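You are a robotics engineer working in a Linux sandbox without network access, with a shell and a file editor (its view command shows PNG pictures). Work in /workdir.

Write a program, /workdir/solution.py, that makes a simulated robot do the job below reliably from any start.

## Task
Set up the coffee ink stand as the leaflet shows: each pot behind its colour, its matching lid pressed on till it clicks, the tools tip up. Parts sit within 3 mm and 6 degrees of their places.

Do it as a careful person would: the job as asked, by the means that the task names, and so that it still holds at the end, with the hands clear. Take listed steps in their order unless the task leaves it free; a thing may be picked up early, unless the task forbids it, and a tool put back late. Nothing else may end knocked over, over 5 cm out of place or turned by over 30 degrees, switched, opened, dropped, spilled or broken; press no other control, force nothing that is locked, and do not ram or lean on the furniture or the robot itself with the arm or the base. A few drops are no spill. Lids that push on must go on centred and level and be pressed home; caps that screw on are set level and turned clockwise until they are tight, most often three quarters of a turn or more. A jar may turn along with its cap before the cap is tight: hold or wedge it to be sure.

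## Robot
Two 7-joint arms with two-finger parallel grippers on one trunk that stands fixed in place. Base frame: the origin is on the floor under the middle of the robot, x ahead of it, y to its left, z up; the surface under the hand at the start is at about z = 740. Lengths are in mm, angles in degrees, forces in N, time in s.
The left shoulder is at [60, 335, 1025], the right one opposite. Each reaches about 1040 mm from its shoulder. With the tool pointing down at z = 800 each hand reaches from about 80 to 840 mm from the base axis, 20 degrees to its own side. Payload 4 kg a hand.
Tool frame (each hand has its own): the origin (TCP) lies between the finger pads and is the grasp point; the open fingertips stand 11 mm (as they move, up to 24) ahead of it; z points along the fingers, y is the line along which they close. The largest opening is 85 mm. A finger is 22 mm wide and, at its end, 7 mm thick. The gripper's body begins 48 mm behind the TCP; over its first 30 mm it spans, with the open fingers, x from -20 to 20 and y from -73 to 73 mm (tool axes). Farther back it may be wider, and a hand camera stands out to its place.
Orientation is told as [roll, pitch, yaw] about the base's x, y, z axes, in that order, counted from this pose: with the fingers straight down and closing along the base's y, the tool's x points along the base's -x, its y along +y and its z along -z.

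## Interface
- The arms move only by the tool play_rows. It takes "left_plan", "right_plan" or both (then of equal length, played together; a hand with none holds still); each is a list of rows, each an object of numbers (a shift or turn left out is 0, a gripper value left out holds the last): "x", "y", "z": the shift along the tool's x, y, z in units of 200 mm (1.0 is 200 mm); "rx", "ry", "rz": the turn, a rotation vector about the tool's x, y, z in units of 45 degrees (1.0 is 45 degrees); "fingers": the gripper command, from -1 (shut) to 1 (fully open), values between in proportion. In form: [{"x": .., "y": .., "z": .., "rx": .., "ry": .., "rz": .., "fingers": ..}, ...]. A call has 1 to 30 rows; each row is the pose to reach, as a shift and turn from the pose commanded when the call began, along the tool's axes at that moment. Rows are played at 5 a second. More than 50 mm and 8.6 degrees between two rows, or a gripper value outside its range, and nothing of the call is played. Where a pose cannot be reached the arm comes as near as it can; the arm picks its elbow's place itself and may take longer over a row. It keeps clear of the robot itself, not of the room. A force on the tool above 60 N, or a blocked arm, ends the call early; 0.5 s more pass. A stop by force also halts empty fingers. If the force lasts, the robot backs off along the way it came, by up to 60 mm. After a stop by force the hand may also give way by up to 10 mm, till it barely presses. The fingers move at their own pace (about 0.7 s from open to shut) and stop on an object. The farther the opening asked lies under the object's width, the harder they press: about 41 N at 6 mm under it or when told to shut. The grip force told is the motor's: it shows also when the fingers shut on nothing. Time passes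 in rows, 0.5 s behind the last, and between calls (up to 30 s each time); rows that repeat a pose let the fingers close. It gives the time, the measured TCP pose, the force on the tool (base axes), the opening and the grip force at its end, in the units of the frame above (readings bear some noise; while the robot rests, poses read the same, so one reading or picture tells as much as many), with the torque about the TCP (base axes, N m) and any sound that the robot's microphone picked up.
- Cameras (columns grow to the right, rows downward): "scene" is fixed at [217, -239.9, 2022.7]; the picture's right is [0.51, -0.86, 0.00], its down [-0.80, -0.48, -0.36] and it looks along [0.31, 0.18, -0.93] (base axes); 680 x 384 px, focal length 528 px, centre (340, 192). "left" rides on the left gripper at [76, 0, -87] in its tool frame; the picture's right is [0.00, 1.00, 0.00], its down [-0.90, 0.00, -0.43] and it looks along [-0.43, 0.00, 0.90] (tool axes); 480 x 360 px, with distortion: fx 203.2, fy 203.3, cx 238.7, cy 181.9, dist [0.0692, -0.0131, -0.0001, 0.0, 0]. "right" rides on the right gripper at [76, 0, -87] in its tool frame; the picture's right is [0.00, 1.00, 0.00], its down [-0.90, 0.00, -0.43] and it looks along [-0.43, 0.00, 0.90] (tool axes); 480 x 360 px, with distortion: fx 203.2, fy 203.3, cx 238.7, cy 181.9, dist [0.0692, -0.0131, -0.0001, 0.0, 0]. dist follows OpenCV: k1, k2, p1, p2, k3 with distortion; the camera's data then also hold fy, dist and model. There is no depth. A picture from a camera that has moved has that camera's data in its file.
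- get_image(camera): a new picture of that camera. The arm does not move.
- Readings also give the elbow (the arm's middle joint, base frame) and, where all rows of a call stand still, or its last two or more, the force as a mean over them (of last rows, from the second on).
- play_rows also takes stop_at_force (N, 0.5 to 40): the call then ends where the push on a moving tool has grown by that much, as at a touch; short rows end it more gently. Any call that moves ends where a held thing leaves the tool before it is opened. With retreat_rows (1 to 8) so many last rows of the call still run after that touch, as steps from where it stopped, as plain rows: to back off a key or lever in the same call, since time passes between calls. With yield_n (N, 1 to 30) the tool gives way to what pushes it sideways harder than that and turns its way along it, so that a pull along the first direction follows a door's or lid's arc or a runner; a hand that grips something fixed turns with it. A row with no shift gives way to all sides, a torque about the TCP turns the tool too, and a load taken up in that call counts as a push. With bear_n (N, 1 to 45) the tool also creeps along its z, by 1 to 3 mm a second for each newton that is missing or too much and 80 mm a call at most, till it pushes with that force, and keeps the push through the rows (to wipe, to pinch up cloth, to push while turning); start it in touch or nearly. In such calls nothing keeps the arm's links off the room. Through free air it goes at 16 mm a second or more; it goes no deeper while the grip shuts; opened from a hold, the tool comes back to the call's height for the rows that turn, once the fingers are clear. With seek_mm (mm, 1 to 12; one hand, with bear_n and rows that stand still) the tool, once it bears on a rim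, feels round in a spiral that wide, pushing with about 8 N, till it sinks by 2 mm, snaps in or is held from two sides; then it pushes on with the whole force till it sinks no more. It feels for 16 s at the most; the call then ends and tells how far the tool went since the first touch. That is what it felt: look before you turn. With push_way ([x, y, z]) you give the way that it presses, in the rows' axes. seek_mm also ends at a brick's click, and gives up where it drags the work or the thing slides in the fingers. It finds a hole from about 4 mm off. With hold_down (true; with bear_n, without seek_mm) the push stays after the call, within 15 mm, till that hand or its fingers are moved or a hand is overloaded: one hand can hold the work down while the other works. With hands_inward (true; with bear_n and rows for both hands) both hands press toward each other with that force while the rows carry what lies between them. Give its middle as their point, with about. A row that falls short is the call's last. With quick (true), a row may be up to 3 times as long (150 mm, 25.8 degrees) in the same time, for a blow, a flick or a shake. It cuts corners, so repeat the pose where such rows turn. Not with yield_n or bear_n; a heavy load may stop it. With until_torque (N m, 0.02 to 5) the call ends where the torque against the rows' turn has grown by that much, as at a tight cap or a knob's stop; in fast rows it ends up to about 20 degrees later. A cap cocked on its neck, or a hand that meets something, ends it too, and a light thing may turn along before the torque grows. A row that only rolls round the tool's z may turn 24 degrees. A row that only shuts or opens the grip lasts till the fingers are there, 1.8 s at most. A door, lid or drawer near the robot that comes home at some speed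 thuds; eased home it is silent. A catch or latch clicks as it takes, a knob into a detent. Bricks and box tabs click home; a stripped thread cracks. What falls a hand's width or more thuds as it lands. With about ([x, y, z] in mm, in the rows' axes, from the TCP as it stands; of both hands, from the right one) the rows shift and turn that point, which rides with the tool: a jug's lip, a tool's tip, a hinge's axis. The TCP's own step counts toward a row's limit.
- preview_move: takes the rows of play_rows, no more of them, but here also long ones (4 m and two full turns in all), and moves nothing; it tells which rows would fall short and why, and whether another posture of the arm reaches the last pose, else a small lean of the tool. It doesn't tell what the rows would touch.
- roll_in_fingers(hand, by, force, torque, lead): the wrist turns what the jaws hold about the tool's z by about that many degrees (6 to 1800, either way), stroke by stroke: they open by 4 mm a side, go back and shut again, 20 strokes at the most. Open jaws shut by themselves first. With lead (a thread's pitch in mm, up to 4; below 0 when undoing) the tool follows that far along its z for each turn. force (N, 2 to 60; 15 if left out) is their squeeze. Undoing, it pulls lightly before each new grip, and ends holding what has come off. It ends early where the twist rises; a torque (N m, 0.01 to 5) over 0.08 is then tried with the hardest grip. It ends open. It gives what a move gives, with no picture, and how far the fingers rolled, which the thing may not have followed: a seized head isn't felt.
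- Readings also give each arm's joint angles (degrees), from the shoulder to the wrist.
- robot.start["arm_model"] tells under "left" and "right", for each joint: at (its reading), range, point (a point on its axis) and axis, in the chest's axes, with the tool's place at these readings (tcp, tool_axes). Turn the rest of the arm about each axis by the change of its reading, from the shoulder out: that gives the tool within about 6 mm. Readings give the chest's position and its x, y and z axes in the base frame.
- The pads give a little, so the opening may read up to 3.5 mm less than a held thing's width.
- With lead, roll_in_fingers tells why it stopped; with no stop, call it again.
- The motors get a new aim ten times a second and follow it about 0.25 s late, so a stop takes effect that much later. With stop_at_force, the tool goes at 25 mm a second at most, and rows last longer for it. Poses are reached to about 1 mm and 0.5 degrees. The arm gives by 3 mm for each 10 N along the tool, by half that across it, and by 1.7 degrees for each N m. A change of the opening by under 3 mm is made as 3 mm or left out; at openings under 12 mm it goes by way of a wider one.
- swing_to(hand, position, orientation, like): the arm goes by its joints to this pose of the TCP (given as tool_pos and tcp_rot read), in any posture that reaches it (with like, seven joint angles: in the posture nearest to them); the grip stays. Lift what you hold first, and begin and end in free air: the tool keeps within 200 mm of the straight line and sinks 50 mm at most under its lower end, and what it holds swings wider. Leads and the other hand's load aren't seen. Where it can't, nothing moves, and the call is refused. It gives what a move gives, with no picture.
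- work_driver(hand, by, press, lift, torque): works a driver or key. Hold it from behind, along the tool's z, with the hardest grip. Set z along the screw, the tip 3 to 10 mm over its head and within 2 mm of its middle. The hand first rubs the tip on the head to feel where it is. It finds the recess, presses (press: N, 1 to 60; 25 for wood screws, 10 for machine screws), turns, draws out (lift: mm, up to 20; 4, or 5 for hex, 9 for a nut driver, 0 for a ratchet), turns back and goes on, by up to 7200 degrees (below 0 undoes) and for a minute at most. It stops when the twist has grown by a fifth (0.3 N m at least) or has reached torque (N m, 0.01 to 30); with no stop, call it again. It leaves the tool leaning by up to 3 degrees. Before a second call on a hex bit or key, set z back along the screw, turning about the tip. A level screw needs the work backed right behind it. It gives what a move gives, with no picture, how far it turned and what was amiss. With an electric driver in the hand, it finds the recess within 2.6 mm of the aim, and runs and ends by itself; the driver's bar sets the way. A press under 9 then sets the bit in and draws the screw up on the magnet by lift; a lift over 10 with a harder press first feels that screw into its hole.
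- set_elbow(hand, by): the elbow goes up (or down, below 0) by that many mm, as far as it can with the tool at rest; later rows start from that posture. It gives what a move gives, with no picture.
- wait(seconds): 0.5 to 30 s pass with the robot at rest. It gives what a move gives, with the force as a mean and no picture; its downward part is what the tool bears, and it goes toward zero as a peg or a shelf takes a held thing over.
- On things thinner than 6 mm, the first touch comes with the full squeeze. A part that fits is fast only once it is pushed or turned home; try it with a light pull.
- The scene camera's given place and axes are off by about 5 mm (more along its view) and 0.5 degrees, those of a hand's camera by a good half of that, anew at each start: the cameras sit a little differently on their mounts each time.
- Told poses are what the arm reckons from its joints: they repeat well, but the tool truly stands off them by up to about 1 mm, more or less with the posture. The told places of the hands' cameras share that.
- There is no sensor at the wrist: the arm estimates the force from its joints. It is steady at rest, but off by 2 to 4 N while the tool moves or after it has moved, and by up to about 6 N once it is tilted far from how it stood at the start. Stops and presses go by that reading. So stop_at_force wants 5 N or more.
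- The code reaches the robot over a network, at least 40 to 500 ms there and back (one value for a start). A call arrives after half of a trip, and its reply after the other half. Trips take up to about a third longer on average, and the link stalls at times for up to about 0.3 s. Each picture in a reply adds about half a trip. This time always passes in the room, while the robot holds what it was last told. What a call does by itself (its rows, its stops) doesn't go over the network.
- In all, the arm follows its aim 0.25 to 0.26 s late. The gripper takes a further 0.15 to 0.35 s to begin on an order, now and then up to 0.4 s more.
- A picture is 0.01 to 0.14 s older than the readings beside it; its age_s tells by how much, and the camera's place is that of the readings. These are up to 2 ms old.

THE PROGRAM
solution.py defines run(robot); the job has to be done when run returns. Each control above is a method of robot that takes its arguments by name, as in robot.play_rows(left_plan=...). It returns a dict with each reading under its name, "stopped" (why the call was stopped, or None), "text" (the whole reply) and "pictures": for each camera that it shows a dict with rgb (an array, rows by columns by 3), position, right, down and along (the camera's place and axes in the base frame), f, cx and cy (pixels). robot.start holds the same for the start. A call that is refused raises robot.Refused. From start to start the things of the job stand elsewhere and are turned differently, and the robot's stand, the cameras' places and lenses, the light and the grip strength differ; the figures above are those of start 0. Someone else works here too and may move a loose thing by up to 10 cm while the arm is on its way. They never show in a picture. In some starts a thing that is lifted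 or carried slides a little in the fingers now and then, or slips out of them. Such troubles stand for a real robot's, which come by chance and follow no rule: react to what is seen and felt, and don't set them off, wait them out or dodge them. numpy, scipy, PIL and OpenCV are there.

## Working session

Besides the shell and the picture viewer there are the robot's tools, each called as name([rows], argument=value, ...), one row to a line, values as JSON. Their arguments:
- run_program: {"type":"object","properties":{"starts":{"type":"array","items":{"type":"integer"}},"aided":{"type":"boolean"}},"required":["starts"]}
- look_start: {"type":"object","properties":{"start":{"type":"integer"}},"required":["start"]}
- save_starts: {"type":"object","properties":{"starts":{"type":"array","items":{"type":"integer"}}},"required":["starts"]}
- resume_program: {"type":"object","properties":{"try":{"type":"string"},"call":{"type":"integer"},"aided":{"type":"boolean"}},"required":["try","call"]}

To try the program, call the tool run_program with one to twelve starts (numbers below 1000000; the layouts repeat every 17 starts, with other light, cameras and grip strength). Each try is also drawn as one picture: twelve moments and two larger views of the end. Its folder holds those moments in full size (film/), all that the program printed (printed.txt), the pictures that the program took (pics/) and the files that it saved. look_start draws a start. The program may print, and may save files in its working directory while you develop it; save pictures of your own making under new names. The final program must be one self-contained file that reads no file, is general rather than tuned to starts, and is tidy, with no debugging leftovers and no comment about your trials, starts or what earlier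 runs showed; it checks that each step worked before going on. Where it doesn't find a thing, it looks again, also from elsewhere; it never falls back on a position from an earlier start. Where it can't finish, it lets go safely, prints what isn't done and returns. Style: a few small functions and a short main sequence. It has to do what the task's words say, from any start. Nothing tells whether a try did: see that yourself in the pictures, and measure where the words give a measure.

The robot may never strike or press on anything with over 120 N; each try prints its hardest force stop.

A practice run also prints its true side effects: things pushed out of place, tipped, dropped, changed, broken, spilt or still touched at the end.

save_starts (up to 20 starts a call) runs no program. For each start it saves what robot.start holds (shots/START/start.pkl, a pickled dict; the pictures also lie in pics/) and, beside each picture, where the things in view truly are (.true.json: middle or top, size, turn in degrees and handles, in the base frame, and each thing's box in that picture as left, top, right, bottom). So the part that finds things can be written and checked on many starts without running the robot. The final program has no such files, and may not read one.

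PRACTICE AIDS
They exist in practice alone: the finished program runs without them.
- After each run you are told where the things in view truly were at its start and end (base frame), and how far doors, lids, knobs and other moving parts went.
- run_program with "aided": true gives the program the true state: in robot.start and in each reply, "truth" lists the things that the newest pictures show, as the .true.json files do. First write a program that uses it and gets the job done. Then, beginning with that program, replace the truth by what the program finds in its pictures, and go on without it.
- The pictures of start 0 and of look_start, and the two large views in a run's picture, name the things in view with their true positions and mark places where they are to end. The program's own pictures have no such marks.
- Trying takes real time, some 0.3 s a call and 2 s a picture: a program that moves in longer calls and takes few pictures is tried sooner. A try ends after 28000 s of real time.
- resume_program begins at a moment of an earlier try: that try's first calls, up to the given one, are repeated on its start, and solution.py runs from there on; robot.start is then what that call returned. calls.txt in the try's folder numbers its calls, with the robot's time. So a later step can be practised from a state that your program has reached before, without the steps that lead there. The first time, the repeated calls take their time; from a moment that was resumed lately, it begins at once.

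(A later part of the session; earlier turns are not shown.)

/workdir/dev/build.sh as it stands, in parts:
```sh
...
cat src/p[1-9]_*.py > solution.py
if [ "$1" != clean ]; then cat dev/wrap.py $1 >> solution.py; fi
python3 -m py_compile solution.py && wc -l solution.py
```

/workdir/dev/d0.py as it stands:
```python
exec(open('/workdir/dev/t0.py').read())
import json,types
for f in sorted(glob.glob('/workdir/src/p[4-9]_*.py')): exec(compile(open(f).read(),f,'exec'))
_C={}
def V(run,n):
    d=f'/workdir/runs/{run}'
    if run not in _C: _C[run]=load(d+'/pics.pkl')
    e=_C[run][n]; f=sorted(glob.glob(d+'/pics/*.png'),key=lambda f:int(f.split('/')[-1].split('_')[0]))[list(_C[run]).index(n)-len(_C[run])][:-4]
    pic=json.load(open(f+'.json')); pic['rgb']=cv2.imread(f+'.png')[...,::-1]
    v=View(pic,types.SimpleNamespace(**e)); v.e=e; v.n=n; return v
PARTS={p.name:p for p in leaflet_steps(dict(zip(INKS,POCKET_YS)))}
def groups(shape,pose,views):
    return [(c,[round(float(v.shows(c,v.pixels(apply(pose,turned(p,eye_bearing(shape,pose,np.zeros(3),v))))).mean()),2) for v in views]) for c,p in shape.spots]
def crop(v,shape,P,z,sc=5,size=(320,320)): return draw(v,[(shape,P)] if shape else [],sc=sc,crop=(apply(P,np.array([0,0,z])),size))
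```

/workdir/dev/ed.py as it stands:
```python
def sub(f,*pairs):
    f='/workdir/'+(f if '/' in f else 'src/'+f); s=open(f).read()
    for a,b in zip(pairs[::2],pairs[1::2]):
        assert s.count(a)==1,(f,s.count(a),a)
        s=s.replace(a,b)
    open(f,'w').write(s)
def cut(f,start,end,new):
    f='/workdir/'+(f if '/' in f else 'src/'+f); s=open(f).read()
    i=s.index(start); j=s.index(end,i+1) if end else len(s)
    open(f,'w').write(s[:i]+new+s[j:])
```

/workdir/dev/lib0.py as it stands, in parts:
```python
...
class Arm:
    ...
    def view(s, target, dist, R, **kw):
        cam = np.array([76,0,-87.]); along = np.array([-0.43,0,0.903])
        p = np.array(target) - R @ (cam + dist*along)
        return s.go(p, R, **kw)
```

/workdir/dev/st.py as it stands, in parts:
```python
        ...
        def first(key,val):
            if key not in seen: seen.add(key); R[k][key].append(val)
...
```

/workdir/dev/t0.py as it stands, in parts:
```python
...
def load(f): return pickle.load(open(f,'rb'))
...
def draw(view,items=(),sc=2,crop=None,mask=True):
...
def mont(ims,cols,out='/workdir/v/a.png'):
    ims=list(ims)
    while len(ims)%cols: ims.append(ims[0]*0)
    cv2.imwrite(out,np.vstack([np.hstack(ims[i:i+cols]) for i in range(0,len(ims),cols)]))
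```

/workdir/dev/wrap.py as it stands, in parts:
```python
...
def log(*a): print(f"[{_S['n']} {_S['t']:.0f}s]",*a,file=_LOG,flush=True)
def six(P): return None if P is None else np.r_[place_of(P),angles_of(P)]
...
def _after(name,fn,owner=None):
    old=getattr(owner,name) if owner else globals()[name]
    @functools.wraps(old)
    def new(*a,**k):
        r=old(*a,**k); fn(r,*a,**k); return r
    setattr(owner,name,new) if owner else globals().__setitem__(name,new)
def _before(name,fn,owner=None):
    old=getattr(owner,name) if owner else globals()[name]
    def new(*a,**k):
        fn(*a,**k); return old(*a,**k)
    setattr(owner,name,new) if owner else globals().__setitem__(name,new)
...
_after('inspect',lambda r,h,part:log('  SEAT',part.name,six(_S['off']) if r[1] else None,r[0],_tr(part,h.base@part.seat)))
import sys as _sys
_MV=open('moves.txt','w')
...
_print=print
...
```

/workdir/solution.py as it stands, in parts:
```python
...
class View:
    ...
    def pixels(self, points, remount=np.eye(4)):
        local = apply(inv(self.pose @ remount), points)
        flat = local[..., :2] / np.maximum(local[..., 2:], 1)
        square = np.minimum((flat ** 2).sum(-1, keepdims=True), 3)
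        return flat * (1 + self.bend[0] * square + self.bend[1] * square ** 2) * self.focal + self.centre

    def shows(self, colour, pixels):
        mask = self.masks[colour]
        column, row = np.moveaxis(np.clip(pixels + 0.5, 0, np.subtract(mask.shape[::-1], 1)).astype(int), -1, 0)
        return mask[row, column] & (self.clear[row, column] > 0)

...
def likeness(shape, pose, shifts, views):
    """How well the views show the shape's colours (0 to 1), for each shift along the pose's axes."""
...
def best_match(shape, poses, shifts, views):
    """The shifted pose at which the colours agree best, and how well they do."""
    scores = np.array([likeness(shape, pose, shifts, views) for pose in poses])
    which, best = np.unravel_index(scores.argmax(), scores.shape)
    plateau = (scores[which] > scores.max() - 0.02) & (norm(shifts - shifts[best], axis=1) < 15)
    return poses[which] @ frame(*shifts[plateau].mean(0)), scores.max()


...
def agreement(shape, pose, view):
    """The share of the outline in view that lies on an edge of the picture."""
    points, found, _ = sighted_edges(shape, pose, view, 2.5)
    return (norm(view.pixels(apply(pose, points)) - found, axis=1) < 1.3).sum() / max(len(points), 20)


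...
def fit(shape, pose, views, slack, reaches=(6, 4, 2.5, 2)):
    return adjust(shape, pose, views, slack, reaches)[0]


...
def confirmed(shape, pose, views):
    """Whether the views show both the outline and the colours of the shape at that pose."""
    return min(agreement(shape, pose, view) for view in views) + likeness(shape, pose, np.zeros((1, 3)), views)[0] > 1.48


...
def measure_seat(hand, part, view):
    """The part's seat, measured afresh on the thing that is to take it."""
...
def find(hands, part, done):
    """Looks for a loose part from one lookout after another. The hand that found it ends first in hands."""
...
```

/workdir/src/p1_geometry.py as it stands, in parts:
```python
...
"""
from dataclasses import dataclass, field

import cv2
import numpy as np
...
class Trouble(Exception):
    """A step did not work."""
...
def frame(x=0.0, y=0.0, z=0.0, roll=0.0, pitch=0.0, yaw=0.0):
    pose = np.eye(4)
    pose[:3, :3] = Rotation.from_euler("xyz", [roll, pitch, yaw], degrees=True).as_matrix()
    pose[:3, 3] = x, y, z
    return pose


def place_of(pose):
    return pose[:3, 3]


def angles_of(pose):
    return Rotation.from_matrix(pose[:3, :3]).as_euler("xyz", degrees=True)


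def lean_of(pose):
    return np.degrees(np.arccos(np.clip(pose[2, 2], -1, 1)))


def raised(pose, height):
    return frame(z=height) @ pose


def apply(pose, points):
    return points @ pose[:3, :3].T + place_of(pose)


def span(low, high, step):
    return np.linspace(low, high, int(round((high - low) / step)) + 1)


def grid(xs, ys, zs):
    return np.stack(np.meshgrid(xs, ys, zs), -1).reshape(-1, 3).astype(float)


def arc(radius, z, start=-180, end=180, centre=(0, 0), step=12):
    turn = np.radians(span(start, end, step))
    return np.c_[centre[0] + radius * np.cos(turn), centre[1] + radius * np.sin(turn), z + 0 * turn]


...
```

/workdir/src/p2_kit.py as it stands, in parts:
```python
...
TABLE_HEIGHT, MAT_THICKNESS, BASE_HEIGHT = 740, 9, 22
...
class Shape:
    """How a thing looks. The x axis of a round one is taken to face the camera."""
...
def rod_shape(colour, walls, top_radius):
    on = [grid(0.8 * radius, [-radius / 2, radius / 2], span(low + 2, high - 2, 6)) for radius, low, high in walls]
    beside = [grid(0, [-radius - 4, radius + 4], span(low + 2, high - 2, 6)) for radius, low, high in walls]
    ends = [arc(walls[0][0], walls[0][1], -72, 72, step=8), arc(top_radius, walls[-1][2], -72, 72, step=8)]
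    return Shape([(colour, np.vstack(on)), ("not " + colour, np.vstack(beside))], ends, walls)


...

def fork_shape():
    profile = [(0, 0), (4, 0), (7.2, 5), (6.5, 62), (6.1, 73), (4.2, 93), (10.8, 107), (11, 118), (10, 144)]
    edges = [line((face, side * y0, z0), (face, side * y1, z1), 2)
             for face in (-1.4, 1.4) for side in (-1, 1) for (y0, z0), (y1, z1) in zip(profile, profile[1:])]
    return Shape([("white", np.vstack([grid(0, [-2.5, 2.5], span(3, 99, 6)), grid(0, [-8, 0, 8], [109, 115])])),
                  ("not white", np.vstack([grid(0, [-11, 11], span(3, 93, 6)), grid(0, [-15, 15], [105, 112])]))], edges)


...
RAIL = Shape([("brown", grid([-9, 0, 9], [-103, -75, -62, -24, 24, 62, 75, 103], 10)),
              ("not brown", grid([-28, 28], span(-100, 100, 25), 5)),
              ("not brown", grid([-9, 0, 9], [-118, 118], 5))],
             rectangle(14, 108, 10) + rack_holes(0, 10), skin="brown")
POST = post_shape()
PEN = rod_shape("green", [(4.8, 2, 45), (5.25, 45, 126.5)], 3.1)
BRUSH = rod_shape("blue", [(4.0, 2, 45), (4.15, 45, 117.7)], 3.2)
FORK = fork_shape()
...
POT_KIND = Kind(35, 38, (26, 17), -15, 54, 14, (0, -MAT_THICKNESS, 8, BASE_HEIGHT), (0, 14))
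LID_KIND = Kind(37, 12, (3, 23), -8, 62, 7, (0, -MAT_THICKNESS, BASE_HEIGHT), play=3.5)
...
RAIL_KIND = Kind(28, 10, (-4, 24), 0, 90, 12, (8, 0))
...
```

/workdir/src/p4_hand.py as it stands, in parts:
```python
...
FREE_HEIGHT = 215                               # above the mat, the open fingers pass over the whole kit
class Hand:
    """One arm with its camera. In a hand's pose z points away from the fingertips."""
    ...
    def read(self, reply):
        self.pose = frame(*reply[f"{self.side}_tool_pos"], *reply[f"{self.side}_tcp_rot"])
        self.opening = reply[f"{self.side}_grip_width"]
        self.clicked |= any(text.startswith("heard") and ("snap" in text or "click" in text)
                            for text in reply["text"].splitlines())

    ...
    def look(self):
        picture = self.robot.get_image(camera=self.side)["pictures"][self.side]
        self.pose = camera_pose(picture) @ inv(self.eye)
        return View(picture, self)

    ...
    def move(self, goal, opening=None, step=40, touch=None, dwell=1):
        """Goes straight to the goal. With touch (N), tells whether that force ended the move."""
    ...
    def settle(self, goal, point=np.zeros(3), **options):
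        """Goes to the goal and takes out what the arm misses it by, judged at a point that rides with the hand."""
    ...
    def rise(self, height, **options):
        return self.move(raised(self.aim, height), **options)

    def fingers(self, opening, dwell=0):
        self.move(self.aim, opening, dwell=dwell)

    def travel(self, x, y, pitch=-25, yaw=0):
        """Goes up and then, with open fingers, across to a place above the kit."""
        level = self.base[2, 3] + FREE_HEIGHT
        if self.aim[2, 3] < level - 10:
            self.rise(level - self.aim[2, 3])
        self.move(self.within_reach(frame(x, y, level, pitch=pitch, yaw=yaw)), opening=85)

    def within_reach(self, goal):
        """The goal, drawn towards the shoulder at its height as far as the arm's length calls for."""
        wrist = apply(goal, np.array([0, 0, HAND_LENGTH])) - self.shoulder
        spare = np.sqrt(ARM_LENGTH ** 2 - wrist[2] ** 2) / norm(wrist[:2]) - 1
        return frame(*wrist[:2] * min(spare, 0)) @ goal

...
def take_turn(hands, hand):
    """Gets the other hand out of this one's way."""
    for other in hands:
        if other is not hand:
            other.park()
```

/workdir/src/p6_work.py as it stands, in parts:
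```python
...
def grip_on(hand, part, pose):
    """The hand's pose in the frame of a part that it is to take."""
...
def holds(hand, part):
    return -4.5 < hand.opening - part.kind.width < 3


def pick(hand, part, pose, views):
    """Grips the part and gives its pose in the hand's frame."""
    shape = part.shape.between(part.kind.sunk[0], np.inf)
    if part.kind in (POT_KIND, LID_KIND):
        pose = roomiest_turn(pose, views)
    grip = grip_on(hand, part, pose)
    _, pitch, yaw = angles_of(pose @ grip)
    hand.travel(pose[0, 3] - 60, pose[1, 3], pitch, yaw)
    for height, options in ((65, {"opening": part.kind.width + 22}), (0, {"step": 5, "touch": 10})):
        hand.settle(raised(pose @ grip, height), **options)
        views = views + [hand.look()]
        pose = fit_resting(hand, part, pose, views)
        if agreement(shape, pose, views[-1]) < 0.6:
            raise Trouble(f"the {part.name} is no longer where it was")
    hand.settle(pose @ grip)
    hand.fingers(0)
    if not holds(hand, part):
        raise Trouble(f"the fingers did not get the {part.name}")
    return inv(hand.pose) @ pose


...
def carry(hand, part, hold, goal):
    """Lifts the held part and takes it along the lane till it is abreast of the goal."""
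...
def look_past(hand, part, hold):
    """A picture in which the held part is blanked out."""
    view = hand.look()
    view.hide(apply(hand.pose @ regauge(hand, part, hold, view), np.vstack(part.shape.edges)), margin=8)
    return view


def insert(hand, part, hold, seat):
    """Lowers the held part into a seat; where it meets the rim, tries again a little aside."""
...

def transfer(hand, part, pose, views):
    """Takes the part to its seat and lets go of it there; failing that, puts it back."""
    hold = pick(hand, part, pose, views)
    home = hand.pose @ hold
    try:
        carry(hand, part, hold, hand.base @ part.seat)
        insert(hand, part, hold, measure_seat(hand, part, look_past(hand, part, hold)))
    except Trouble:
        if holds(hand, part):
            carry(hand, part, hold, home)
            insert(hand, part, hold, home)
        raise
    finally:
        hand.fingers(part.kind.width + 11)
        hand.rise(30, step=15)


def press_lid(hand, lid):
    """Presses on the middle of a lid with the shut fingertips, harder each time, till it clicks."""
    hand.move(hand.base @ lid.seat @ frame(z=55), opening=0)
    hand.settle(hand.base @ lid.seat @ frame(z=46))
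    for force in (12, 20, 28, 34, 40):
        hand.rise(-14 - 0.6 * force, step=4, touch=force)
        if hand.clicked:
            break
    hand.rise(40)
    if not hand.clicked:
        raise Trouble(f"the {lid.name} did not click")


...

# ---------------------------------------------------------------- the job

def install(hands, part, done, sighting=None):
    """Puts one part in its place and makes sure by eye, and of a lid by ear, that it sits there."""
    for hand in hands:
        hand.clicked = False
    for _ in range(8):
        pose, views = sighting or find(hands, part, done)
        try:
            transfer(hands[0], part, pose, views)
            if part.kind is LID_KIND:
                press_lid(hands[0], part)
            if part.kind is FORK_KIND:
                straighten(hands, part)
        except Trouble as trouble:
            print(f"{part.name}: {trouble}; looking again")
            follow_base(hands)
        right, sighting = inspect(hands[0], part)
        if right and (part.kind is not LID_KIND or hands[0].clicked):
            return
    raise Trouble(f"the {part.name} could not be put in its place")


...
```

View /workdir/v/a.png

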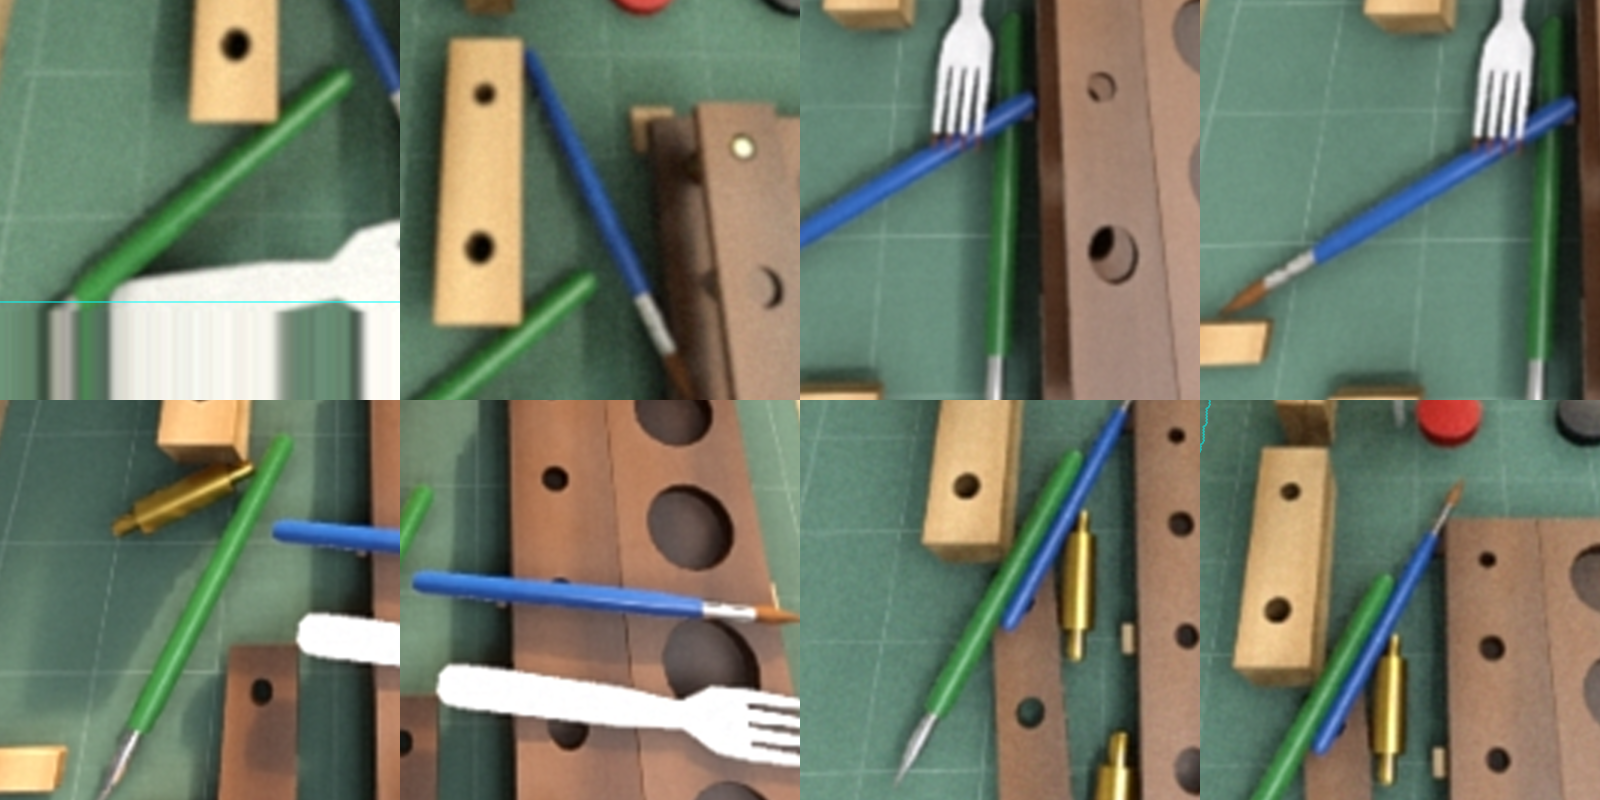

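```bash
cd /workdir; cp -r src /workdir/dev/src_027; cp solution.py dev/solution_027.py; cd dev; cat > /tmp/e.py <<'EOF'
exec(open('/workdir/dev/ed.py').read())
# split the job off into its own file
s=open('/workdir/src/p6_work.py').read()
i=s.index('# ---------------------------------------------------------------- the job')
open('/workdir/src/p8_job.py','w').write(s[i:]); open('/workdir/src/p6_work.py','w').write(s[:i])
sub('p1_geometry.py','from dataclasses import dataclass, field\n','from dataclasses import dataclass, field\nfrom itertools import product\n')
sub('p2_kit.py','''def fork_shape():''','''def tool_shape(colour, walls, neck_radius):
    handle, neck = rod_shape(colour, walls, neck_radius), walls[-1][2]
    return Shape(handle.spots, handle.edges, walls + [(neck_radius, neck + 1, neck + 14)])


def fork_shape():''','PEN = rod_shape','PEN = tool_shape','BRUSH = rod_shape','BRUSH = tool_shape')
cut('p4_hand.py','    def travel(','    def within_reach','''    def hover(self, goal, opening=85, height=FREE_HEIGHT):
        """Goes up and then across, above the kit, till it is over the goal and turned like it."""
        level = self.base[2, 3] + height
        if self.aim[2, 3] < level - 10:
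            self.move(self.within_reach(raised(self.aim, level - self.aim[2, 3])))
        self.move(self.within_reach(raised(goal, level - goal[2, 3])), opening)

    def travel(self, x, y, pitch=-25, yaw=0):
        self.hover(frame(x, y, pitch=pitch, yaw=yaw))

''')
cut('p6_work.py','def transfer(','def press_lid','''def let_go(hand, part):
    hand.fingers(part.kind.width + 11)
    hand.rise(30, step=15)


def deliver(hand, part, hold):
    carry(hand, part, hold, hand.base @ part.seat)
    insert(hand, part, hold, measure_seat(hand, part, look_past(hand, part, hold)))


def transfer(hand, part, pose, views):
    """Takes a standing part to its seat and lets go of it there; failing that, puts it back."""
    hold = pick(hand, part, pose, views)
    home = hand.pose @ hold
    try:
        deliver(hand, part, hold)
    except Trouble:
        if holds(hand, part):
            carry(hand, part, hold, home)
            insert(hand, part, hold, home)
        raise
    finally:
        let_go(hand, part)


''')
sub('p8_job.py','''    for _ in range(8):
        pose, views = sighting or find(hands, part, done)
        try:
            transfer(hands[0], part, pose, views)
''','''    for attempt in range(8):
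        try:
            fallen = attempt and not sighting and part.kind not in (POT_KIND, LID_KIND) and find_fallen(hands, part)
            if fallen:
                retrieve(hands, part, done, fallen)
            else:
                sighting = sighting or find(hands, part, done)
                transfer(hands[0], part, *sighting)
''')
EOF
python3 /tmp/e.py
cat > ../src/p7_fallen.py <<'EOF'
# ---------------------------------------------------------------- long parts that have fallen

FINGERTIP = 24.6    # ahead of the TCP, with the fingers nearly shut
MID_TURN = 65       # from this yaw to its own side the wrist can turn by 120 degrees either way
OVERHEAD = [(-50, 90, 0), (-50, -60, 30), (0, -20, 120), (0, 100, 180), (0, 0, MID_TURN)]   # x, y, yaw
# The hand as boxes: height over the fingertips at which each begins, its ends in x, its y beyond the opening.
HAND_BULK = np.array([(0, -11, 11, 8), (40, -19, 19, 35), (60, -20, 20, 52), (85, -38, 38, 62), (92, -112, 68, 20)])


def spine_of(hand, part):
    """A frame in the middle of a long part, with z along it and x down when it lies; and the part's length."""
    if part.kind is RAIL_KIND:
        return frame(z=5, pitch=90, yaw=90 * hand.sign), 216
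    return frame(z=part.kind.height / 2), part.kind.height


def match_lying(hand, part, place, views):
    """Tries the part along lines through thin things of its colour. Gives its pose, or None."""
    shape, colour, (spine, length) = part.shape, part.shape.spots[0][0], spine_of(hand, part)
    speck = Shape([(colour, np.zeros((1, 3))), ("not " + colour, arc(25, 0, step=30))], [])
    points = grid(place[0] + span(-150, 150, 3), place[1] + span(-150, 150, 3), hand.base[2, 3] + span(2, 74, 4))
    points = points[likeness(speck, frame(), points, views) > 0.72]
    if len(points) < 10:
        return None
    starts, ends = np.random.default_rng(0).choice(points, (2, 400))
    poses = [frame(*start, pitch=np.degrees(np.arctan2(np.hypot(x, y), z)), yaw=np.degrees(np.arctan2(y, x))) @ inv(spine)
             for start, (x, y, z) in zip(starts, ends - starts) if 20 < np.hypot(x, y) < length]
    if not poses:
        return None
    along = np.outer(span(-length / 2, length / 2, 3), spine[:3, 2])
    pose, _ = best_match(shape, poses, along, views)
    end_for_end, _ = best_match(shape, [pose @ spine @ frame(roll=180) @ inv(spine)], along, views)
    fits = [fit(shape, guess, views, [4, 4, 4, 4, 4, 0 if shape.walls else 4]) for guess in (pose, end_for_end)]
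    pose = max(fits, key=lambda guess: sum(agreement(shape, guess, view) for view in views))
    clearest = sorted(views, key=lambda view: agreement(shape, pose, view))[-3:]
    return pose if confirmed(shape, pose, clearest) else None


def look_down(hand, part, place):
    """Looks at a place from above, from all round. Gives the part's sighting if it lies there."""
    views = []
    for x, y, yaw in OVERHEAD:
        hand.travel(place[0] + x, place[1] + hand.sign * y, pitch=0, yaw=hand.sign * yaw)
        views.append(hand.look())
    pose = match_lying(hand, part, place, views)
    return None if pose is None else (pose, views)


def find_fallen(hands, part):
    """Searches the mat for a part that lies on its side. The hand that found it ends first in hands."""
    for y, hand in product((50, 220), hands):
        take_turn(hands, hand)
        sighting = look_down(hand, part, apply(hand.base, np.array([90, hand.sign * y, 0])))
        if sighting:
            hands.sort(key=lambda other: other is not hand)
            return look_down(hand, part, place_of(sighting[0] @ spine_of(hand, part)[0])) or sighting
    return None


def obstacles_near(hand, part, pose, views, done):
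    """Points, in the base's frame, of the stand as built so far and of whatever else hides the mat."""
    spine, length = spine_of(hand, part)
    middle = inv(hand.base) @ pose @ spine
    points = grid(middle[0, 3] + span(-160, 160, 4), middle[1, 3] + span(-160, 160, 4), span(6, 170, 4))
    built = points[:, 2] <= BASE_HEIGHT
    for other in done:
        reach = (16, 110) if other.kind is RAIL_KIND else other.kind.width / 2 + 2
        offsets = points - place_of(other.seat)
        built |= (abs(offsets[:, :2]) < reach).all(1) & (offsets[:, 2] < other.kind.height + 2)
    hidden = ~np.any([view.shows("mat", view.pixels(apply(hand.base, points))) for view in views], 0)
    _, across, along = apply(inv(middle), points).T
    hidden &= (abs(across) > part.kind.width / 2 + 5) | (abs(along) > length / 2 + 5)
    return points[np.where((abs(points[:, :2]) < (56, 117)).all(1), built, hidden)]


def clearance(goal, opening, obstacles):
    x, y, z = (apply(inv(goal), obstacles) + (0, 0, FINGERTIP)).T[..., None]
    low, back, front, side = HAND_BULK.T
    return np.max([low - z, back - x, x - front, abs(y) - side - opening / 2], 0).min(initial=99)


def approaches(hand, part, pose):
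    """Ways to deal with a fallen part: the action, the hand's pose on the part, and the shift of a drag."""
    spine, length = spine_of(hand, part)
    aslant = frame(z=part.kind.grip[0] - 5, pitch=-45) @ frame(z=FINGERTIP)
    yield "take", grip_on(hand, part, pose) if part.kind is RAIL_KIND else aslant, np.zeros(3)
    for along in span(-0.3, 0.3, 0.075) * length:
        for pitch, turn in product((-45, -70, -90, -110), (0, 180)):
            yield "shift", spine @ frame(4, 0, along, pitch=pitch) @ frame(z=FINGERTIP, yaw=turn), np.zeros(3)
        for pitch, turn, way in product((-70, -90, -110), (-90, 90), (-1, 1)):
            press = spine @ frame(0, -6 * way, along, pitch=pitch) @ frame(z=FINGERTIP, yaw=turn)
            yield "drag", press, 30 * way * (pose @ spine)[:3, 1] * (1, 1, 0)


def plan_approach(hands, part, pose, obstacles):
    """The most useful approach for which a hand has room and reach."""
    plans, pose = [], inv(hands[0].base) @ pose
    for hand, spin in product(hands, (0, 90, 180, 270) if part.shape.walls else (0,)):
        lying = hand.base @ pose @ frame(yaw=spin)
        for action, grip, shift in approaches(hand, part, lying):
            goal, opening = lying @ grip, 0 if action == "drag" else part.kind.width + 8
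            twist = angles_of(frame(yaw=-hand.sign * MID_TURN) @ goal)[2]
            path = [raised(goal, 8), frame(*shift) @ raised(goal, 8)]
            if lean_of(goal) > 55 or abs(twist) > 115 or any(norm(hand.within_reach(stop) - stop) > 1 for stop in path):
                continue
            room = [clearance(inv(hand.base) @ stop, opening, obstacles) for stop in path]
            off_middle = norm(place_of(grip) - place_of(spine_of(hand, part)[0]))
            merit = {"take": 200, "shift": 100, "drag": min(room[1], 40)}[action] + min(room[0], 6) - off_middle / 20
            if min(room) > 0:
                plans.append((merit - lean_of(goal) / 30 + (hand is hands[0]), hand, action, lying, goal, opening, shift))
    if not plans:
        raise Trouble(f"the {part.name} lies where the fingers cannot get at it")
    return max(plans, key=lambda plan: plan[0])[1:]


def reach_down(hand, goal, opening):
    """Lowers the hand to the goal, or till its fingertips meet what lies under them."""
    hand.hover(goal, opening)
    hand.settle(raised(goal, 25), step=25)
    if hand.move(goal, step=3, touch=5):
        hand.move(raised(goal, hand.pose[2, 3] - goal[2, 3] + 1))


def retrieve(hands, part, done, sighting):
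    """Takes a fallen part to its seat. Where it lies awkwardly, drags it clear and lays it in the open first."""
    for _ in range(10):
        pose, views = sighting
        obstacles = obstacles_near(hands[0], part, pose, views, done)
        hand, action, pose, goal, opening, shift = plan_approach(hands, part, pose, obstacles)
        hands.sort(key=lambda other: other is not hand)
        take_turn(hands, hand)
        hand.travel(*place_of(goal)[:2], pitch=0, yaw=hand.sign * MID_TURN)
        reach_down(hand, goal, opening)
        spine, _ = spine_of(hand, part)
        if action == "drag":
            hand.rise(-3)
            hand.move(frame(*shift) @ hand.aim, step=4)
            place = place_of(pose @ spine) + shift / 2
            hand.rise(30)
        else:
            hand.fingers(0)
            hold = inv(hand.pose) @ pose
            aside = hand.base @ frame(10, hand.sign * 240, 5)
            place = place_of(aside)
            flat = aside @ frame(pitch=90, yaw=135 * hand.sign) @ inv(spine) @ inv(hold)
            try:
                if hand.opening < 4:
                    raise Trouble(f"the fingers did not get the {part.name}")
                hand.rise(30, step=15)
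                hand.hover(aside @ frame(yaw=hand.sign * MID_TURN), None, 270)
                if action == "take":
                    hand.hover(aside @ inv(hold), None, 230)
                    deliver(hand, part, hold)
                    return
            finally:
                if action == "shift" and hand.opening > 4:
                    reach_down(hand, flat, None)
                let_go(hand, part)
        hand.travel(*place[:2], pitch=0, yaw=hand.sign * MID_TURN)
        sighting = look_down(hand, part, place)
        if not sighting:
            break
    raise Trouble(f"the {part.name} could not be taken up")


EOF
cat > drop.py <<'EOF'

# ======== development only: let go of parts on purpose
_D=dict(count=None,n={},rng=None)
def _arm(h,part,*a,**k):
    if _D['rng'] is None: _D['rng']=np.random.default_rng(int(abs(h.pose[0,3])*1000)+globals().get('_SEED',0))
    _D['count']=None
    if _D['n'].get(part.name,0)<_TIMES and any(w in part.name for w in _WHICH): _D['n'][part.name]=_D['n'].get(part.name,0)+1; _D['count']=_D['rng'].choice([1,2,2,2,3] if _D['n'][part.name]==1 else [2,2,3])
_before('deliver',_arm)
_move0=Hand.move
def _dropmove(h,goal,*a,**k):
    if _D['count'] is not None and _S['held']:
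        if _D['count']==0:
            _D['count']=None; s=_D['rng'].uniform(0,.85); mid=h.aim.copy(); mid[:3,3]+=s*(goal[:3,3]-mid[:3,3])
            _move0(h,mid); _S['held']=None; log('  DROP at',place_of(inv(h.base)@mid))
            try: _move0(h,goal if _D['rng'].random()<.6 else mid,opening=h.opening+25,step=25)
            finally: _move0(h,h.aim,dwell=4); _move0(h,h.aim,opening=0)
            raise Trouble('dropped on purpose')
        _D['count']-=1
    return _move0(h,goal,*a,**k)
Hand.move=_dropmove
def print(*a,**k):
    if 'file' not in k: log('PRINT',*a)
    if 'file' in k or 'looking again' not in a[0]: _print(*a,**k)
EOF
cat > /tmp/e.py <<'EOF'
exec(open('/workdir/dev/ed.py').read())
sub('dev/wrap.py',"import sys as _sys","""def _dl(h,part,hold): _S['held']=part.name.split()[-1]; _S['rel']=None; _S['hold0']=hold; log('  deliver',h.side,six(hold),'w',h.opening)
_before('deliver',_dl)
def _tl(part,P,h):
    c=[t for t in _S['truth'] if part.name.split()[-1]==t['name'].split()[-1] and (t['tilt']>5 or part.name=='rail')]
    if not c: return 'no truth'
    t=c[0]; m=apply(inv(h.base),np.array(t['centre']))
    return f"true {m} tilt {t['tilt']} yaw {t['yaw']}"+('' if P is None else f" err {place_of(P@frame(z=part.kind.height/2))-t['centre']} lean {lean_of(P):.1f} head {np.degrees(np.arctan2(*(P@spine_of(h,part)[0])[1::-1,2])):.0f}")
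def _ml(r,h,part,place,views): log('  lying',h.side,[v.n for v in views][0],_tl(part,r,h)); _S['pics'][views[0].n].update(lying=r,place=place,group=[v.n for v in views])
_after('match_lying',_ml)
_after('plan_approach',lambda r,hs,part,pose,ob:log('  PLAN',r[0].side,r[1],six(inv(r[0].base)@r[3]),r[5]))
_after('reach_down',lambda r,h,goal,o:log('  reached',six(h.pose)-six(goal),'F',_S['last'][h.side+'_force']))
import sys as _sys""")
EOF
python3 /tmp/e.py; (echo "_WHICH=('post','rail','pen','brush','fork'); _TIMES=1"; cat drop.py) > _x.py; ./build.sh dev/_x.py
cat > d9.py <<'EOF'
exec(open('d0.py').read())
runs=sorted(g.split('/')[-1] for g in glob.glob('/workdir/runs/026_*'))
for r in runs:
    d=load(f'/workdir/runs/{r}/pics.pkl'); ns=[n for n,e in d.items() if e['part']=='over']
    for g in (ns[:3],ns[3:]):
        vs=[V(r,n) for n in g]; h=types.SimpleNamespace(**vs[0].e); h.sign=1 if h.side=='left' else -1
        for nm in ('left post','rail','pen','brush','fork'):
            T=[t for v in vs for t in v.e['truth'] if t['name'].endswith(nm.split()[-1])]
            t0=time.time(); P=match_lying(h,PARTS[nm],apply(h.base,np.array([90,50*h.sign,0])),vs)
            if P is None: print(r,h.side,nm,None,{(t['tilt'],int(t['centre'][1]-h.base[1,3])) for t in T}); continue
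            c=place_of(P@frame(z=PARTS[nm].kind.height/2)); t=min(T,key=lambda t:norm(c-t['centre']))
            print(r,h.side,nm,c-t['centre'],round(lean_of(P),1),t['tilt'],round(time.time()-t0,1))
EOF
python3 d9.py
```

```text
1180 solution.py
026_start17 right left post None {(0, 91), (0, -92)}
026_start17 right rail None {(0, -1)}
026_start17 right pen None {(90, -5)}
026_start17 right brush [1.71 0.55 3.33] 81.0 81 0.7
026_start17 right fork [ 2.04 -0.13  2.8 ] 60.8 61 1.0
026_start17 left left post None {(0, 92), (0, -91)}
026_start17 left rail None {(0, 0)}
026_start17 left pen [-8.34 -7.99 -2.24] 89.5 90 0.6
026_start17 left brush None {(81, -78)}
026_start17 left fork [ 0.14 -1.16 -0.55] 61.1 61 0.9
026_start18 right left post None {(0, 91), (0, -92)}
026_start18 right rail None {(0, 0)}
026_start18 right pen None {(90, 36)}
026_start18 right brush [-4.7  -1.11 -3.95] 94.4 95 0.6
026_start18 right fork [-1.78 -0.61  1.16] 83.8 84 1.1
026_start18 left left post None {(0, 91), (0, -92)}
026_start18 left rail None {(0, 0)}
026_start18 left pen None {(90, 36)}
026_start18 left brush [-2.14  0.75  2.01] 92.0 95 0.7
026_start18 left fork None {(84, -56)}
026_start20 right left post [-0.61 -0.34  4.21] 68.4 90 0.4
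026_start20 right rail None {(180, 148)}
026_start20 right pen [ -3.37 -14.26  -5.17] 72.7 90 0.6
026_start20 right brush [38.78 -3.9   1.05] 91.9 90 0.8
026_start20 right fork None {(90, 42)}
026_start20 left left post None {(0, 92), (90, -19)}
026_start20 left rail [-1.57  0.77 -0.73] 0.7 180 1.2
026_start20 left pen [ 1.02 -0.51  0.41] 89.9 90 0.7
026_start20 left brush [38.39 -2.45  0.67] 89.6 90 0.7
026_start20 left fork [3.45 1.3  9.7 ] 76.5 90 0.8
026_start27 right left post None {(90, 68), (90, -24)}
026_start27 right rail None {(0, 76)}
026_start27 right pen None {(90, -15)}
026_start27 right brush [-1.27  2.47  3.51] 90.4 92 0.7
026_start27 right fork None {(1, -189)}
026_start27 left left post None {(90, 68), (90, -24)}
026_start27 left rail [ 0.21 -0.52  1.24] 0.7 0 1.1
026_start27 left pen None {(90, -15)}
026_start27 left brush [ 26.24  51.09 -13.31] 34.5 92 0.3
026_start27 left fork None {(1, -189)}
```

run_program(starts=[17,18,20], aided=true)

```text
start 17: the program ran to its end; ended at 1014 s after 785 calls; force stops 0; side effects: none; picture: runs/028_start17/film.png
truly, at the start (base frame, mm): pale coffee ink pot middle [615.0, 170.0, 768.0], turned -90.0 degrees; light coffee ink pot middle [535.0, 90.0, 768.0], turned -90.0 degrees; strong coffee ink pot middle [535.0, 170.0, 768.0], turned -90.0 degrees; dark coffee ink pot middle [596.0, 83.0, 768.0], turned 35.0 degrees; rail post middle [695.0, 80.0, 784.0], turned -90.0 degrees; rail post middle [695.0, 20.0, 784.0], turned -90.0 degrees; tool rail middle [760.0, 50.0, 762.0], turned -90.0 degrees; inking fork middle [695.0, -290.0, 825.0], turned -90.0 degrees; wash brush middle [695.0, -220.0, 828.0], turned -90.0 degrees; dip pen middle [695.0, -160.0, 826.0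], turned -90.0 degrees; pot lid middle [535.0, -370.0, 755.0], turned -90.0 degrees; pot lid middle [615.0, -370.0, 755.0], turned -90.0 degrees; pot lid middle [615.0, -290.0, 755.0], turned -90.0 degrees; pot lid middle [535.0, -290.0, 755.0], turned -90.0 degrees; ink stand base middle [565.0, -100.0, 760.0], turned -90.0 degrees; ink stand project board middle [635.0, -100.0, 764.0], turned -90.0 degrees
truly, at the end (base frame, mm): pale coffee ink pot middle [541.0, -17.0, 776.0], turned -89.0 degrees; light coffee ink pot middle [541.0, -72.0, 776.0], turned -90.0 degrees; strong coffee ink pot middle [542.0, -127.0, 776.0], turned -90.0 degrees; dark coffee ink pot middle [541.0, -182.0, 776.0], turned 35.0 degrees; rail post middle [601.0, 82.0, 757.0], turned -92.0 degrees; rail post middle [599.0, -192.0, 792.0], turned -93.0 degrees; tool rail middle [760.0, 50.0, 762.0], turned -90.0 degrees; inking fork middle [695.0, -290.0, 825.0], turned -90.0 degrees; wash brush middle [695.0, -220.0, 828.0], turned -90.0 degrees; dip pen middle [695.0, -160.0, 826.0], turned -90.0 degrees; pot lid middle [541.0, -17.0, 794.0], turned -90.0 degrees; pot lid middle [541.0, -72.0, 794.0], turned -90.0 degrees; pot lid middle [542.0, -127.0, 794.0], turned -90.0 degrees; pot lid middle [541.0, -182.0, 794.0], turned -90.0 degrees; yellow t-shirt middle [669.0, -633.0, 774.0], its own corners (two of the hem, then the upper outer ends) [[738.0, -633.0, 742.0], [681.0, -633.0, 741.0], [641.0, -539.0, 741.0], [728.0, -715.0, 745.0]], the middle of its top edge [578.0, -627.0, 741.0], 21% lying open; ink stand base middle [565.0, -100.0, 760.0], turned -90.0 degrees
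Stopped: the left arm fell short (out of reach).
Not in place: left post, rail, pen, brush, fork.

start 18: the program ran to its end; ended at 683 s after 598 calls; force stops 0; side effects: none; picture: runs/028_start18/film.png
truly, at the start (base frame, mm): pale coffee ink pot middle [615.0, 270.0, 768.0], turned -90.0 degrees; light coffee ink pot middle [549.0, 190.0, 768.0], turned 165.0 degrees; strong coffee ink pot middle [535.0, 270.0, 768.0], turned -90.0 degrees; dark coffee ink pot middle [630.0, 209.0, 768.0], turned -56.0 degrees; rail post middle [695.0, 180.0, 784.0], turned -90.0 degrees; rail post middle [695.0, 120.0, 784.0], turned -90.0 degrees; tool rail middle [760.0, 150.0, 762.0], turned -90.0 degrees; inking fork middle [695.0, -190.0, 825.0], turned -90.0 degrees; wash brush middle [695.0, -120.0, 828.0], turned -90.0 degrees; dip pen middle [695.0, -60.0, 826.0], turned -90.0 degrees; pot lid middle [535.0, -270.0, 755.0], turned -90.0 degrees; pot lid middle [615.0, -270.0, 755.0], turned -90.0 degrees; pot lid middle [615.0, -190.0, 755.0], turned -90.0 degrees; pot lid middle [535.0, -190.0, 755.0], turned -90.0 degrees; ink stand base middle [565.0, 0.0, 760.0], turned -90.0 degrees; ink stand project board middle [635.0, 0.0, 764.0], turned -90.0 degrees
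truly, at the end (base frame, mm): pale coffee ink pot middle [542.0, 83.0, 776.0], turned -89.0 degrees; light coffee ink pot middle [542.0, 28.0, 776.0], turned 167.0 degrees; strong coffee ink pot middle [542.0, -27.0, 776.0], turned -90.0 degrees; dark coffee ink pot middle [542.0, -83.0, 776.0], turned -56.0 degrees; rail post middle [600.0, -92.0, 792.0], turned -90.0 degrees; rail post middle [626.0, 591.0, 748.0], turned 87.0 degrees; tool rail middle [760.0, 150.0, 762.0], turned -90.0 degrees; inking fork middle [695.0, -190.0, 825.0], turned -90.0 degrees; wash brush middle [695.0, -120.0, 828.0], turned -90.0 degrees; dip pen middle [695.0, -60.0, 826.0], turned -90.0 degrees; pot lid middle [542.0, 83.0, 794.0], turned -91.0 degrees; pot lid middle [542.0, 28.0, 795.0], turned -90.0 degrees; pot lid middle [542.0, -27.0, 794.0], turned -90.0 degrees; pot lid middle [541.0, -82.0, 795.0], turned -90.0 degrees; yellow t-shirt middle [669.0, -533.0, 774.0], its own corners (two of the hem, then the upper outer ends) [[738.0, -533.0, 742.0], [681.0, -533.0, 741.0], [641.0, -439.0, 741.0], [728.0, -615.0, 745.0]], the middle of its top edge [578.0, -527.0, 741.0], 21% lying open; ink stand base middle [566.0, 0.0, 760.0], turned -90.0 degrees
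Stopped: the left arm fell short (out of reach).
Not in place: left post, rail, pen, brush, fork.

start 20: the program ran to its end; ended at 1164 s after 932 calls; force stops 0; side effects: none; picture: runs/028_start20/film.png
truly, at the start (base frame, mm): pale coffee ink pot middle [615.0, 120.0, 768.0], turned -90.0 degrees; light coffee ink pot middle [516.0, 54.0, 768.0], turned 113.0 degrees; strong coffee ink pot middle [535.0, 120.0, 768.0], turned -90.0 degrees; dark coffee ink pot middle [610.0, 54.0, 768.0], turned -118.0 degrees; rail post middle [695.0, 30.0, 784.0], turned -90.0 degrees; rail post middle [695.0, -30.0, 784.0], turned -90.0 degrees; tool rail middle [760.0, 0.0, 762.0], turned -90.0 degrees; inking fork middle [695.0, -340.0, 825.0], turned -90.0 degrees; wash brush middle [695.0, -270.0, 828.0], turned -90.0 degrees; dip pen middle [695.0, -210.0, 826.0], turned -90.0 degrees; pot lid middle [535.0, -420.0, 755.0], turned -90.0 degrees; pot lid middle [615.0, -420.0, 755.0], turned -90.0 degrees; pot lid middle [615.0, -340.0, 755.0], turned -90.0 degrees; pot lid middle [535.0, -340.0, 755.0], turned -90.0 degrees; ink stand base middle [565.0, -150.0, 760.0], turned -90.0 degrees; ink stand project board middle [635.0, -150.0, 764.0], turned -90.0 degrees
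truly, at the end (base frame, mm): pale coffee ink pot middle [542.0, -68.0, 776.0], turned -88.0 degrees; light coffee ink pot middle [542.0, -123.0, 776.0], turned 113.0 degrees; strong coffee ink pot middle [542.0, -178.0, 776.0], turned -90.0 degrees; dark coffee ink pot middle [542.0, -233.0, 776.0], turned -118.0 degrees; rail post middle [600.0, -59.0, 792.0], turned -97.0 degrees; rail post middle [599.0, -243.0, 792.0], turned -90.0 degrees; tool rail middle [642.0, -56.0, 754.0], turned -90.0 degrees; inking fork middle [695.0, -340.0, 825.0], turned -90.0 degrees; wash brush middle [695.0, -270.0, 828.0], turned -90.0 degrees; dip pen middle [695.0, -210.0, 826.0], turned -90.0 degrees; pot lid middle [542.0, -68.0, 794.0], turned -90.0 degrees; pot lid middle [542.0, -123.0, 794.0], turned -90.0 degrees; pot lid middle [542.0, -178.0, 794.0], turned -90.0 degrees; pot lid middle [542.0, -233.0, 794.0], turned -90.0 degrees; yellow t-shirt middle [669.0, -683.0, 774.0], its own corners (two of the hem, then the upper outer ends) [[738.0, -683.0, 742.0], [681.0, -683.0, 741.0], [641.0, -589.0, 741.0], [728.0, -765.0, 745.0]], the middle of its top edge [578.0, -677.0, 741.0], 21% lying open; ink stand base middle [566.0, -150.0, 760.0], turned -90.0 degrees
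Stopped: the rail could not be put in its place.
Not in place: rail, pen, brush, fork.
```

```bash
cd /workdir; cat > dev/rec.sh <<'EOF'
#!/bin/bash
sed -n '/== right post/,$p' /workdir/runs/$1/log.txt | grep -E "==|DROP|lying|PLAN|reached|PRINT|REFUSED|Error|SLIP|msg|${2:-XXXX}" | grep -v "dropped on purpose" | sed 's/  */ /g' | cut -c1-${3:-190}
EOF
chmod +x dev/rec.sh; for s in 17 18 20; do echo "--- $s"; dev/rec.sh 028_start$s | head -42; done
```

```text
--- 17
[376 447s] == right post
[404 483s] msg left [689.6, 19.3, 844.8] ['stopped in row 5 (left hand): the held thing left the tool; the commanded pose is now the measured one']
[406 485s] PRINT right post: the left arm fell short (stopped in row 5 (left hand): the held thing left the tool); looking again
[429 515s] lying left 421 no truth
[439 531s] lying left 431 no truth
[439 531s] PRINT right post: the right post lies where the fingers cannot get at it; looking again
[461 562s] lying left 453 no truth
[471 578s] lying left 463 no truth
[471 578s] PRINT right post: the right post lies where the fingers cannot get at it; looking again
[493 609s] lying left 485 no truth
[503 625s] lying left 495 no truth
[503 625s] PRINT right post: the right post lies where the fingers cannot get at it; looking again
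[525 657s] lying left 517 no truth
[535 673s] lying left 527 no truth
[535 673s] PRINT right post: the right post lies where the fingers cannot get at it; looking again
[557 704s] lying left 549 no truth
[568 723s] lying right 560 no truth
[579 741s] lying left 571 no truth
[590 759s] lying right 582 no truth
[628 807s] == left post
[647 832s] DROP at [ 89.9 179.5 97.9]
[675 869s] lying left 667 true [ 36.7 182.2 9.7] tilt 90 yaw -92.0
[686 888s] lying right 678 true [ 32.2 181.8 6.7] tilt 90 yaw -92.0
[697 906s] lying left 689 true [ 36.7 182.2 9.7] tilt 90 yaw -92.0
[708 925s] lying right 700 true [ 32.2 181.8 6.7] tilt 90 yaw -92.0
[780 1004s] PRINT left post: the left post was not found; looking again
[783 1008s] msg left [546.2, -74.2, 961.6] ['left hand out of reach, approached as far as the arm can: row 2 (row 2: the arm would meet the other arm; short by 43.0 mm and 0.0 degrees)']
[783 1008s] PRINT Stopped: the left arm fell short (out of reach).
[785 1014s] PRINT Not in place: left post, rail, pen, brush, fork.
--- 18
[398 437s] == right post
[429 474s] DROP at [ 94.6 120.1 98. ]
[457 509s] lying left 449 true [ 61.2 590.3 -3.3] tilt 90 yaw 87.0
[468 528s] lying right 460 true [ 63. 591. -2.] tilt 90 yaw 87.0
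[479 545s] lying left 471 true [ 61.2 590.3 -3.3] tilt 90 yaw 87.0
[490 562s] lying right 482 true [ 63. 591. -2.] tilt 90 yaw 87.0
[526 604s] == left post
[593 673s] PRINT left post: the left post was not found; looking again
[596 677s] msg left [545.4, 26.4, 963.4] ['left hand out of reach, approached as far as the arm can: row 2 (row 2: the arm would meet the other arm; short by 41.0 mm and 0.0 degrees)']
[596 677s] PRINT Stopped: the left arm fell short (out of reach).
[598 683s] PRINT Not in place: left post, rail, pen, brush, fork.
--- 20
[385 427s] == right post
[410 458s] DROP at [114.2 179.1 97.7]
[438 492s] lying left 430 no truth
[449 510s] lying right 441 no truth
[460 527s] lying left 452 no truth
[471 545s] lying right 463 no truth
[524 602s] == left post
[546 627s] DROP at [ 82. 179.6 98.1]
[574 663s] lying left 566 no truth
[585 680s] lying right 577 no truth
[596 698s] lying left 588 no truth
[607 716s] lying right 599 no truth
[665 776s] == rail
[689 807s] DROP at [ 74.4 148.4 110.2]
[690 809s] msg left [639.1, -137.4, 857.6] ['heard: thud']
[717 845s] lying left 709 true [77.9 92.8 7.3] tilt 0 yaw -90.0 err [-1.3 0.3 -2.4] lean 1.3 head 91
[727 862s] lying left 719 true [77.9 92.8 7.3] tilt 0 yaw -90.0 err [-1.3 0.3 -2.2] lean 1.9 head 91
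[727 862s] PRINT rail: the rail lies where the fingers cannot get at it; looking again
[749 894s] lying left 741 true [77.9 92.8 7.3] tilt 0 yaw -90.0 err [-1.2 0.3 -2.1] lean 1.2 head 91
[759 911s] lying left 751 true [77.9 92.8 7.3] tilt 0 yaw -90.0 err [-1.1 0.2 -2.1] lean 1.7 head 91
[759 911s] PRINT rail: the rail lies where the fingers cannot get at it; looking again
[781 942s] lying left 773 true [77.9 92.8 7.3] tilt 0 yaw -90.0 err [-1.2 0.4 -2.1] lean 1.6 head 90
[791 958s] lying left 783 true [77.9 92.8 7.3] tilt 0 yaw -90.0 err [-1. 0.2 -2.7] lean 0.7 head 91
[791 958s] PRINT rail: the rail lies where the fingers cannot get at it; looking again
[813 988s] lying left 805 true [77.9 92.8 7.3] tilt 0 yaw -90.0 err [-1.3 0.3 -2.3] lean 1.7 head 91
[823 1004s] lying left 815 true [77.9 92.8 7.3] tilt 0 yaw -90.0 err [-0.9 0.1 -2.2] lean 0.8 head 91
[823 1004s] PRINT rail: the rail lies where the fingers cannot get at it; looking again
[845 1036s] lying left 837 true [77.9 92.8 7.3] tilt 0 yaw -90.0 err [ 2.1 0.2 -0.9] lean 8.0 head 93
[855 1052s] lying left 847 true [77.9 92.8 7.3] tilt 0 yaw -90.0 err [-1.1 0.1 -3. ] lean 1.0 head 91
[855 1052s] PRINT rail: the rail lies where the fingers cannot get at it; looking again
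[877 1082s] lying left 869 true [77.9 92.8 7.3] tilt 0 yaw -90.0 err [-1.3 0.3 -2.4] lean 1.5 head 91
[887 1098s] lying left 879 true [77.9 92.8 7.3] tilt 0 yaw -90.0 err [-1. 0.2 -2.6] lean 0.9 head 91
[887 1098s] PRINT rail: the rail lies where the fingers cannot get at it; looking again
[909 1128s] lying left 901 true [77.9 92.8 7.3] tilt 0 yaw -90.0 err [-1.3 0.3 -2.1] lean 1.2 head 91
[919 1144s] lying left 911 true [77.9 92.8 7.3] tilt 0 yaw -90.0 err [-1.1 0.2 -2.2] lean 1.2 head 91
[919 1144s] PRINT rail: the rail lies where the fingers cannot get at it; looking again
[931 1161s] PRINT Stopped: the rail could not be put in its place.
[932 1164s] PRINT Not in place: rail, pen, brush, fork.
```

```bash
cd /workdir/dev; cat >> d0.py <<'EOF'
def H(e):
    h=Hand.__new__(Hand); h.__dict__.update(e); h.sign=1 if h.side=='left' else -1; h.shoulder=np.array([60,335*h.sign,1025.]); return h
def G(run,n):
    v=V(run,n); vs=[V(run,k) for k in v.e['group']]; return H(v.e),vs,v.e['place'],v.e['lying']
def DONE(name): L=list(PARTS.values()); return L[:L.index(PARTS[name])]
def hmap(ob,c):
    im=np.zeros((90,90))
    for x,y,z in ob:
        i,j=int(45-(x-c[0])/4+.5),int(45-(y-c[1])/4+.5); im[i,j]=max(im[i,j],z)
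    return cv2.resize(cv2.applyColorMap((im*1.5).astype(np.uint8),cv2.COLORMAP_JET),(480,360),interpolation=0)
EOF
cat > d9.py <<'EOF'
exec(open('d0.py').read())
h,vs,place,P=G('028_start20',719)
ob=obstacles_near(h,PARTS['rail'],P,vs,DONE('rail'))
ims=[draw(v,[(RAIL,P)],sc=1) for v in vs]+[hmap(ob,place_of(inv(h.base)@P))]
h,vs,place,P=G('028_start17',689)
ims+=[draw(v,[],sc=1) for v in vs[:3]]
mont(ims,3)
EOF
python3 d9.py
```

```text
(no output)
```

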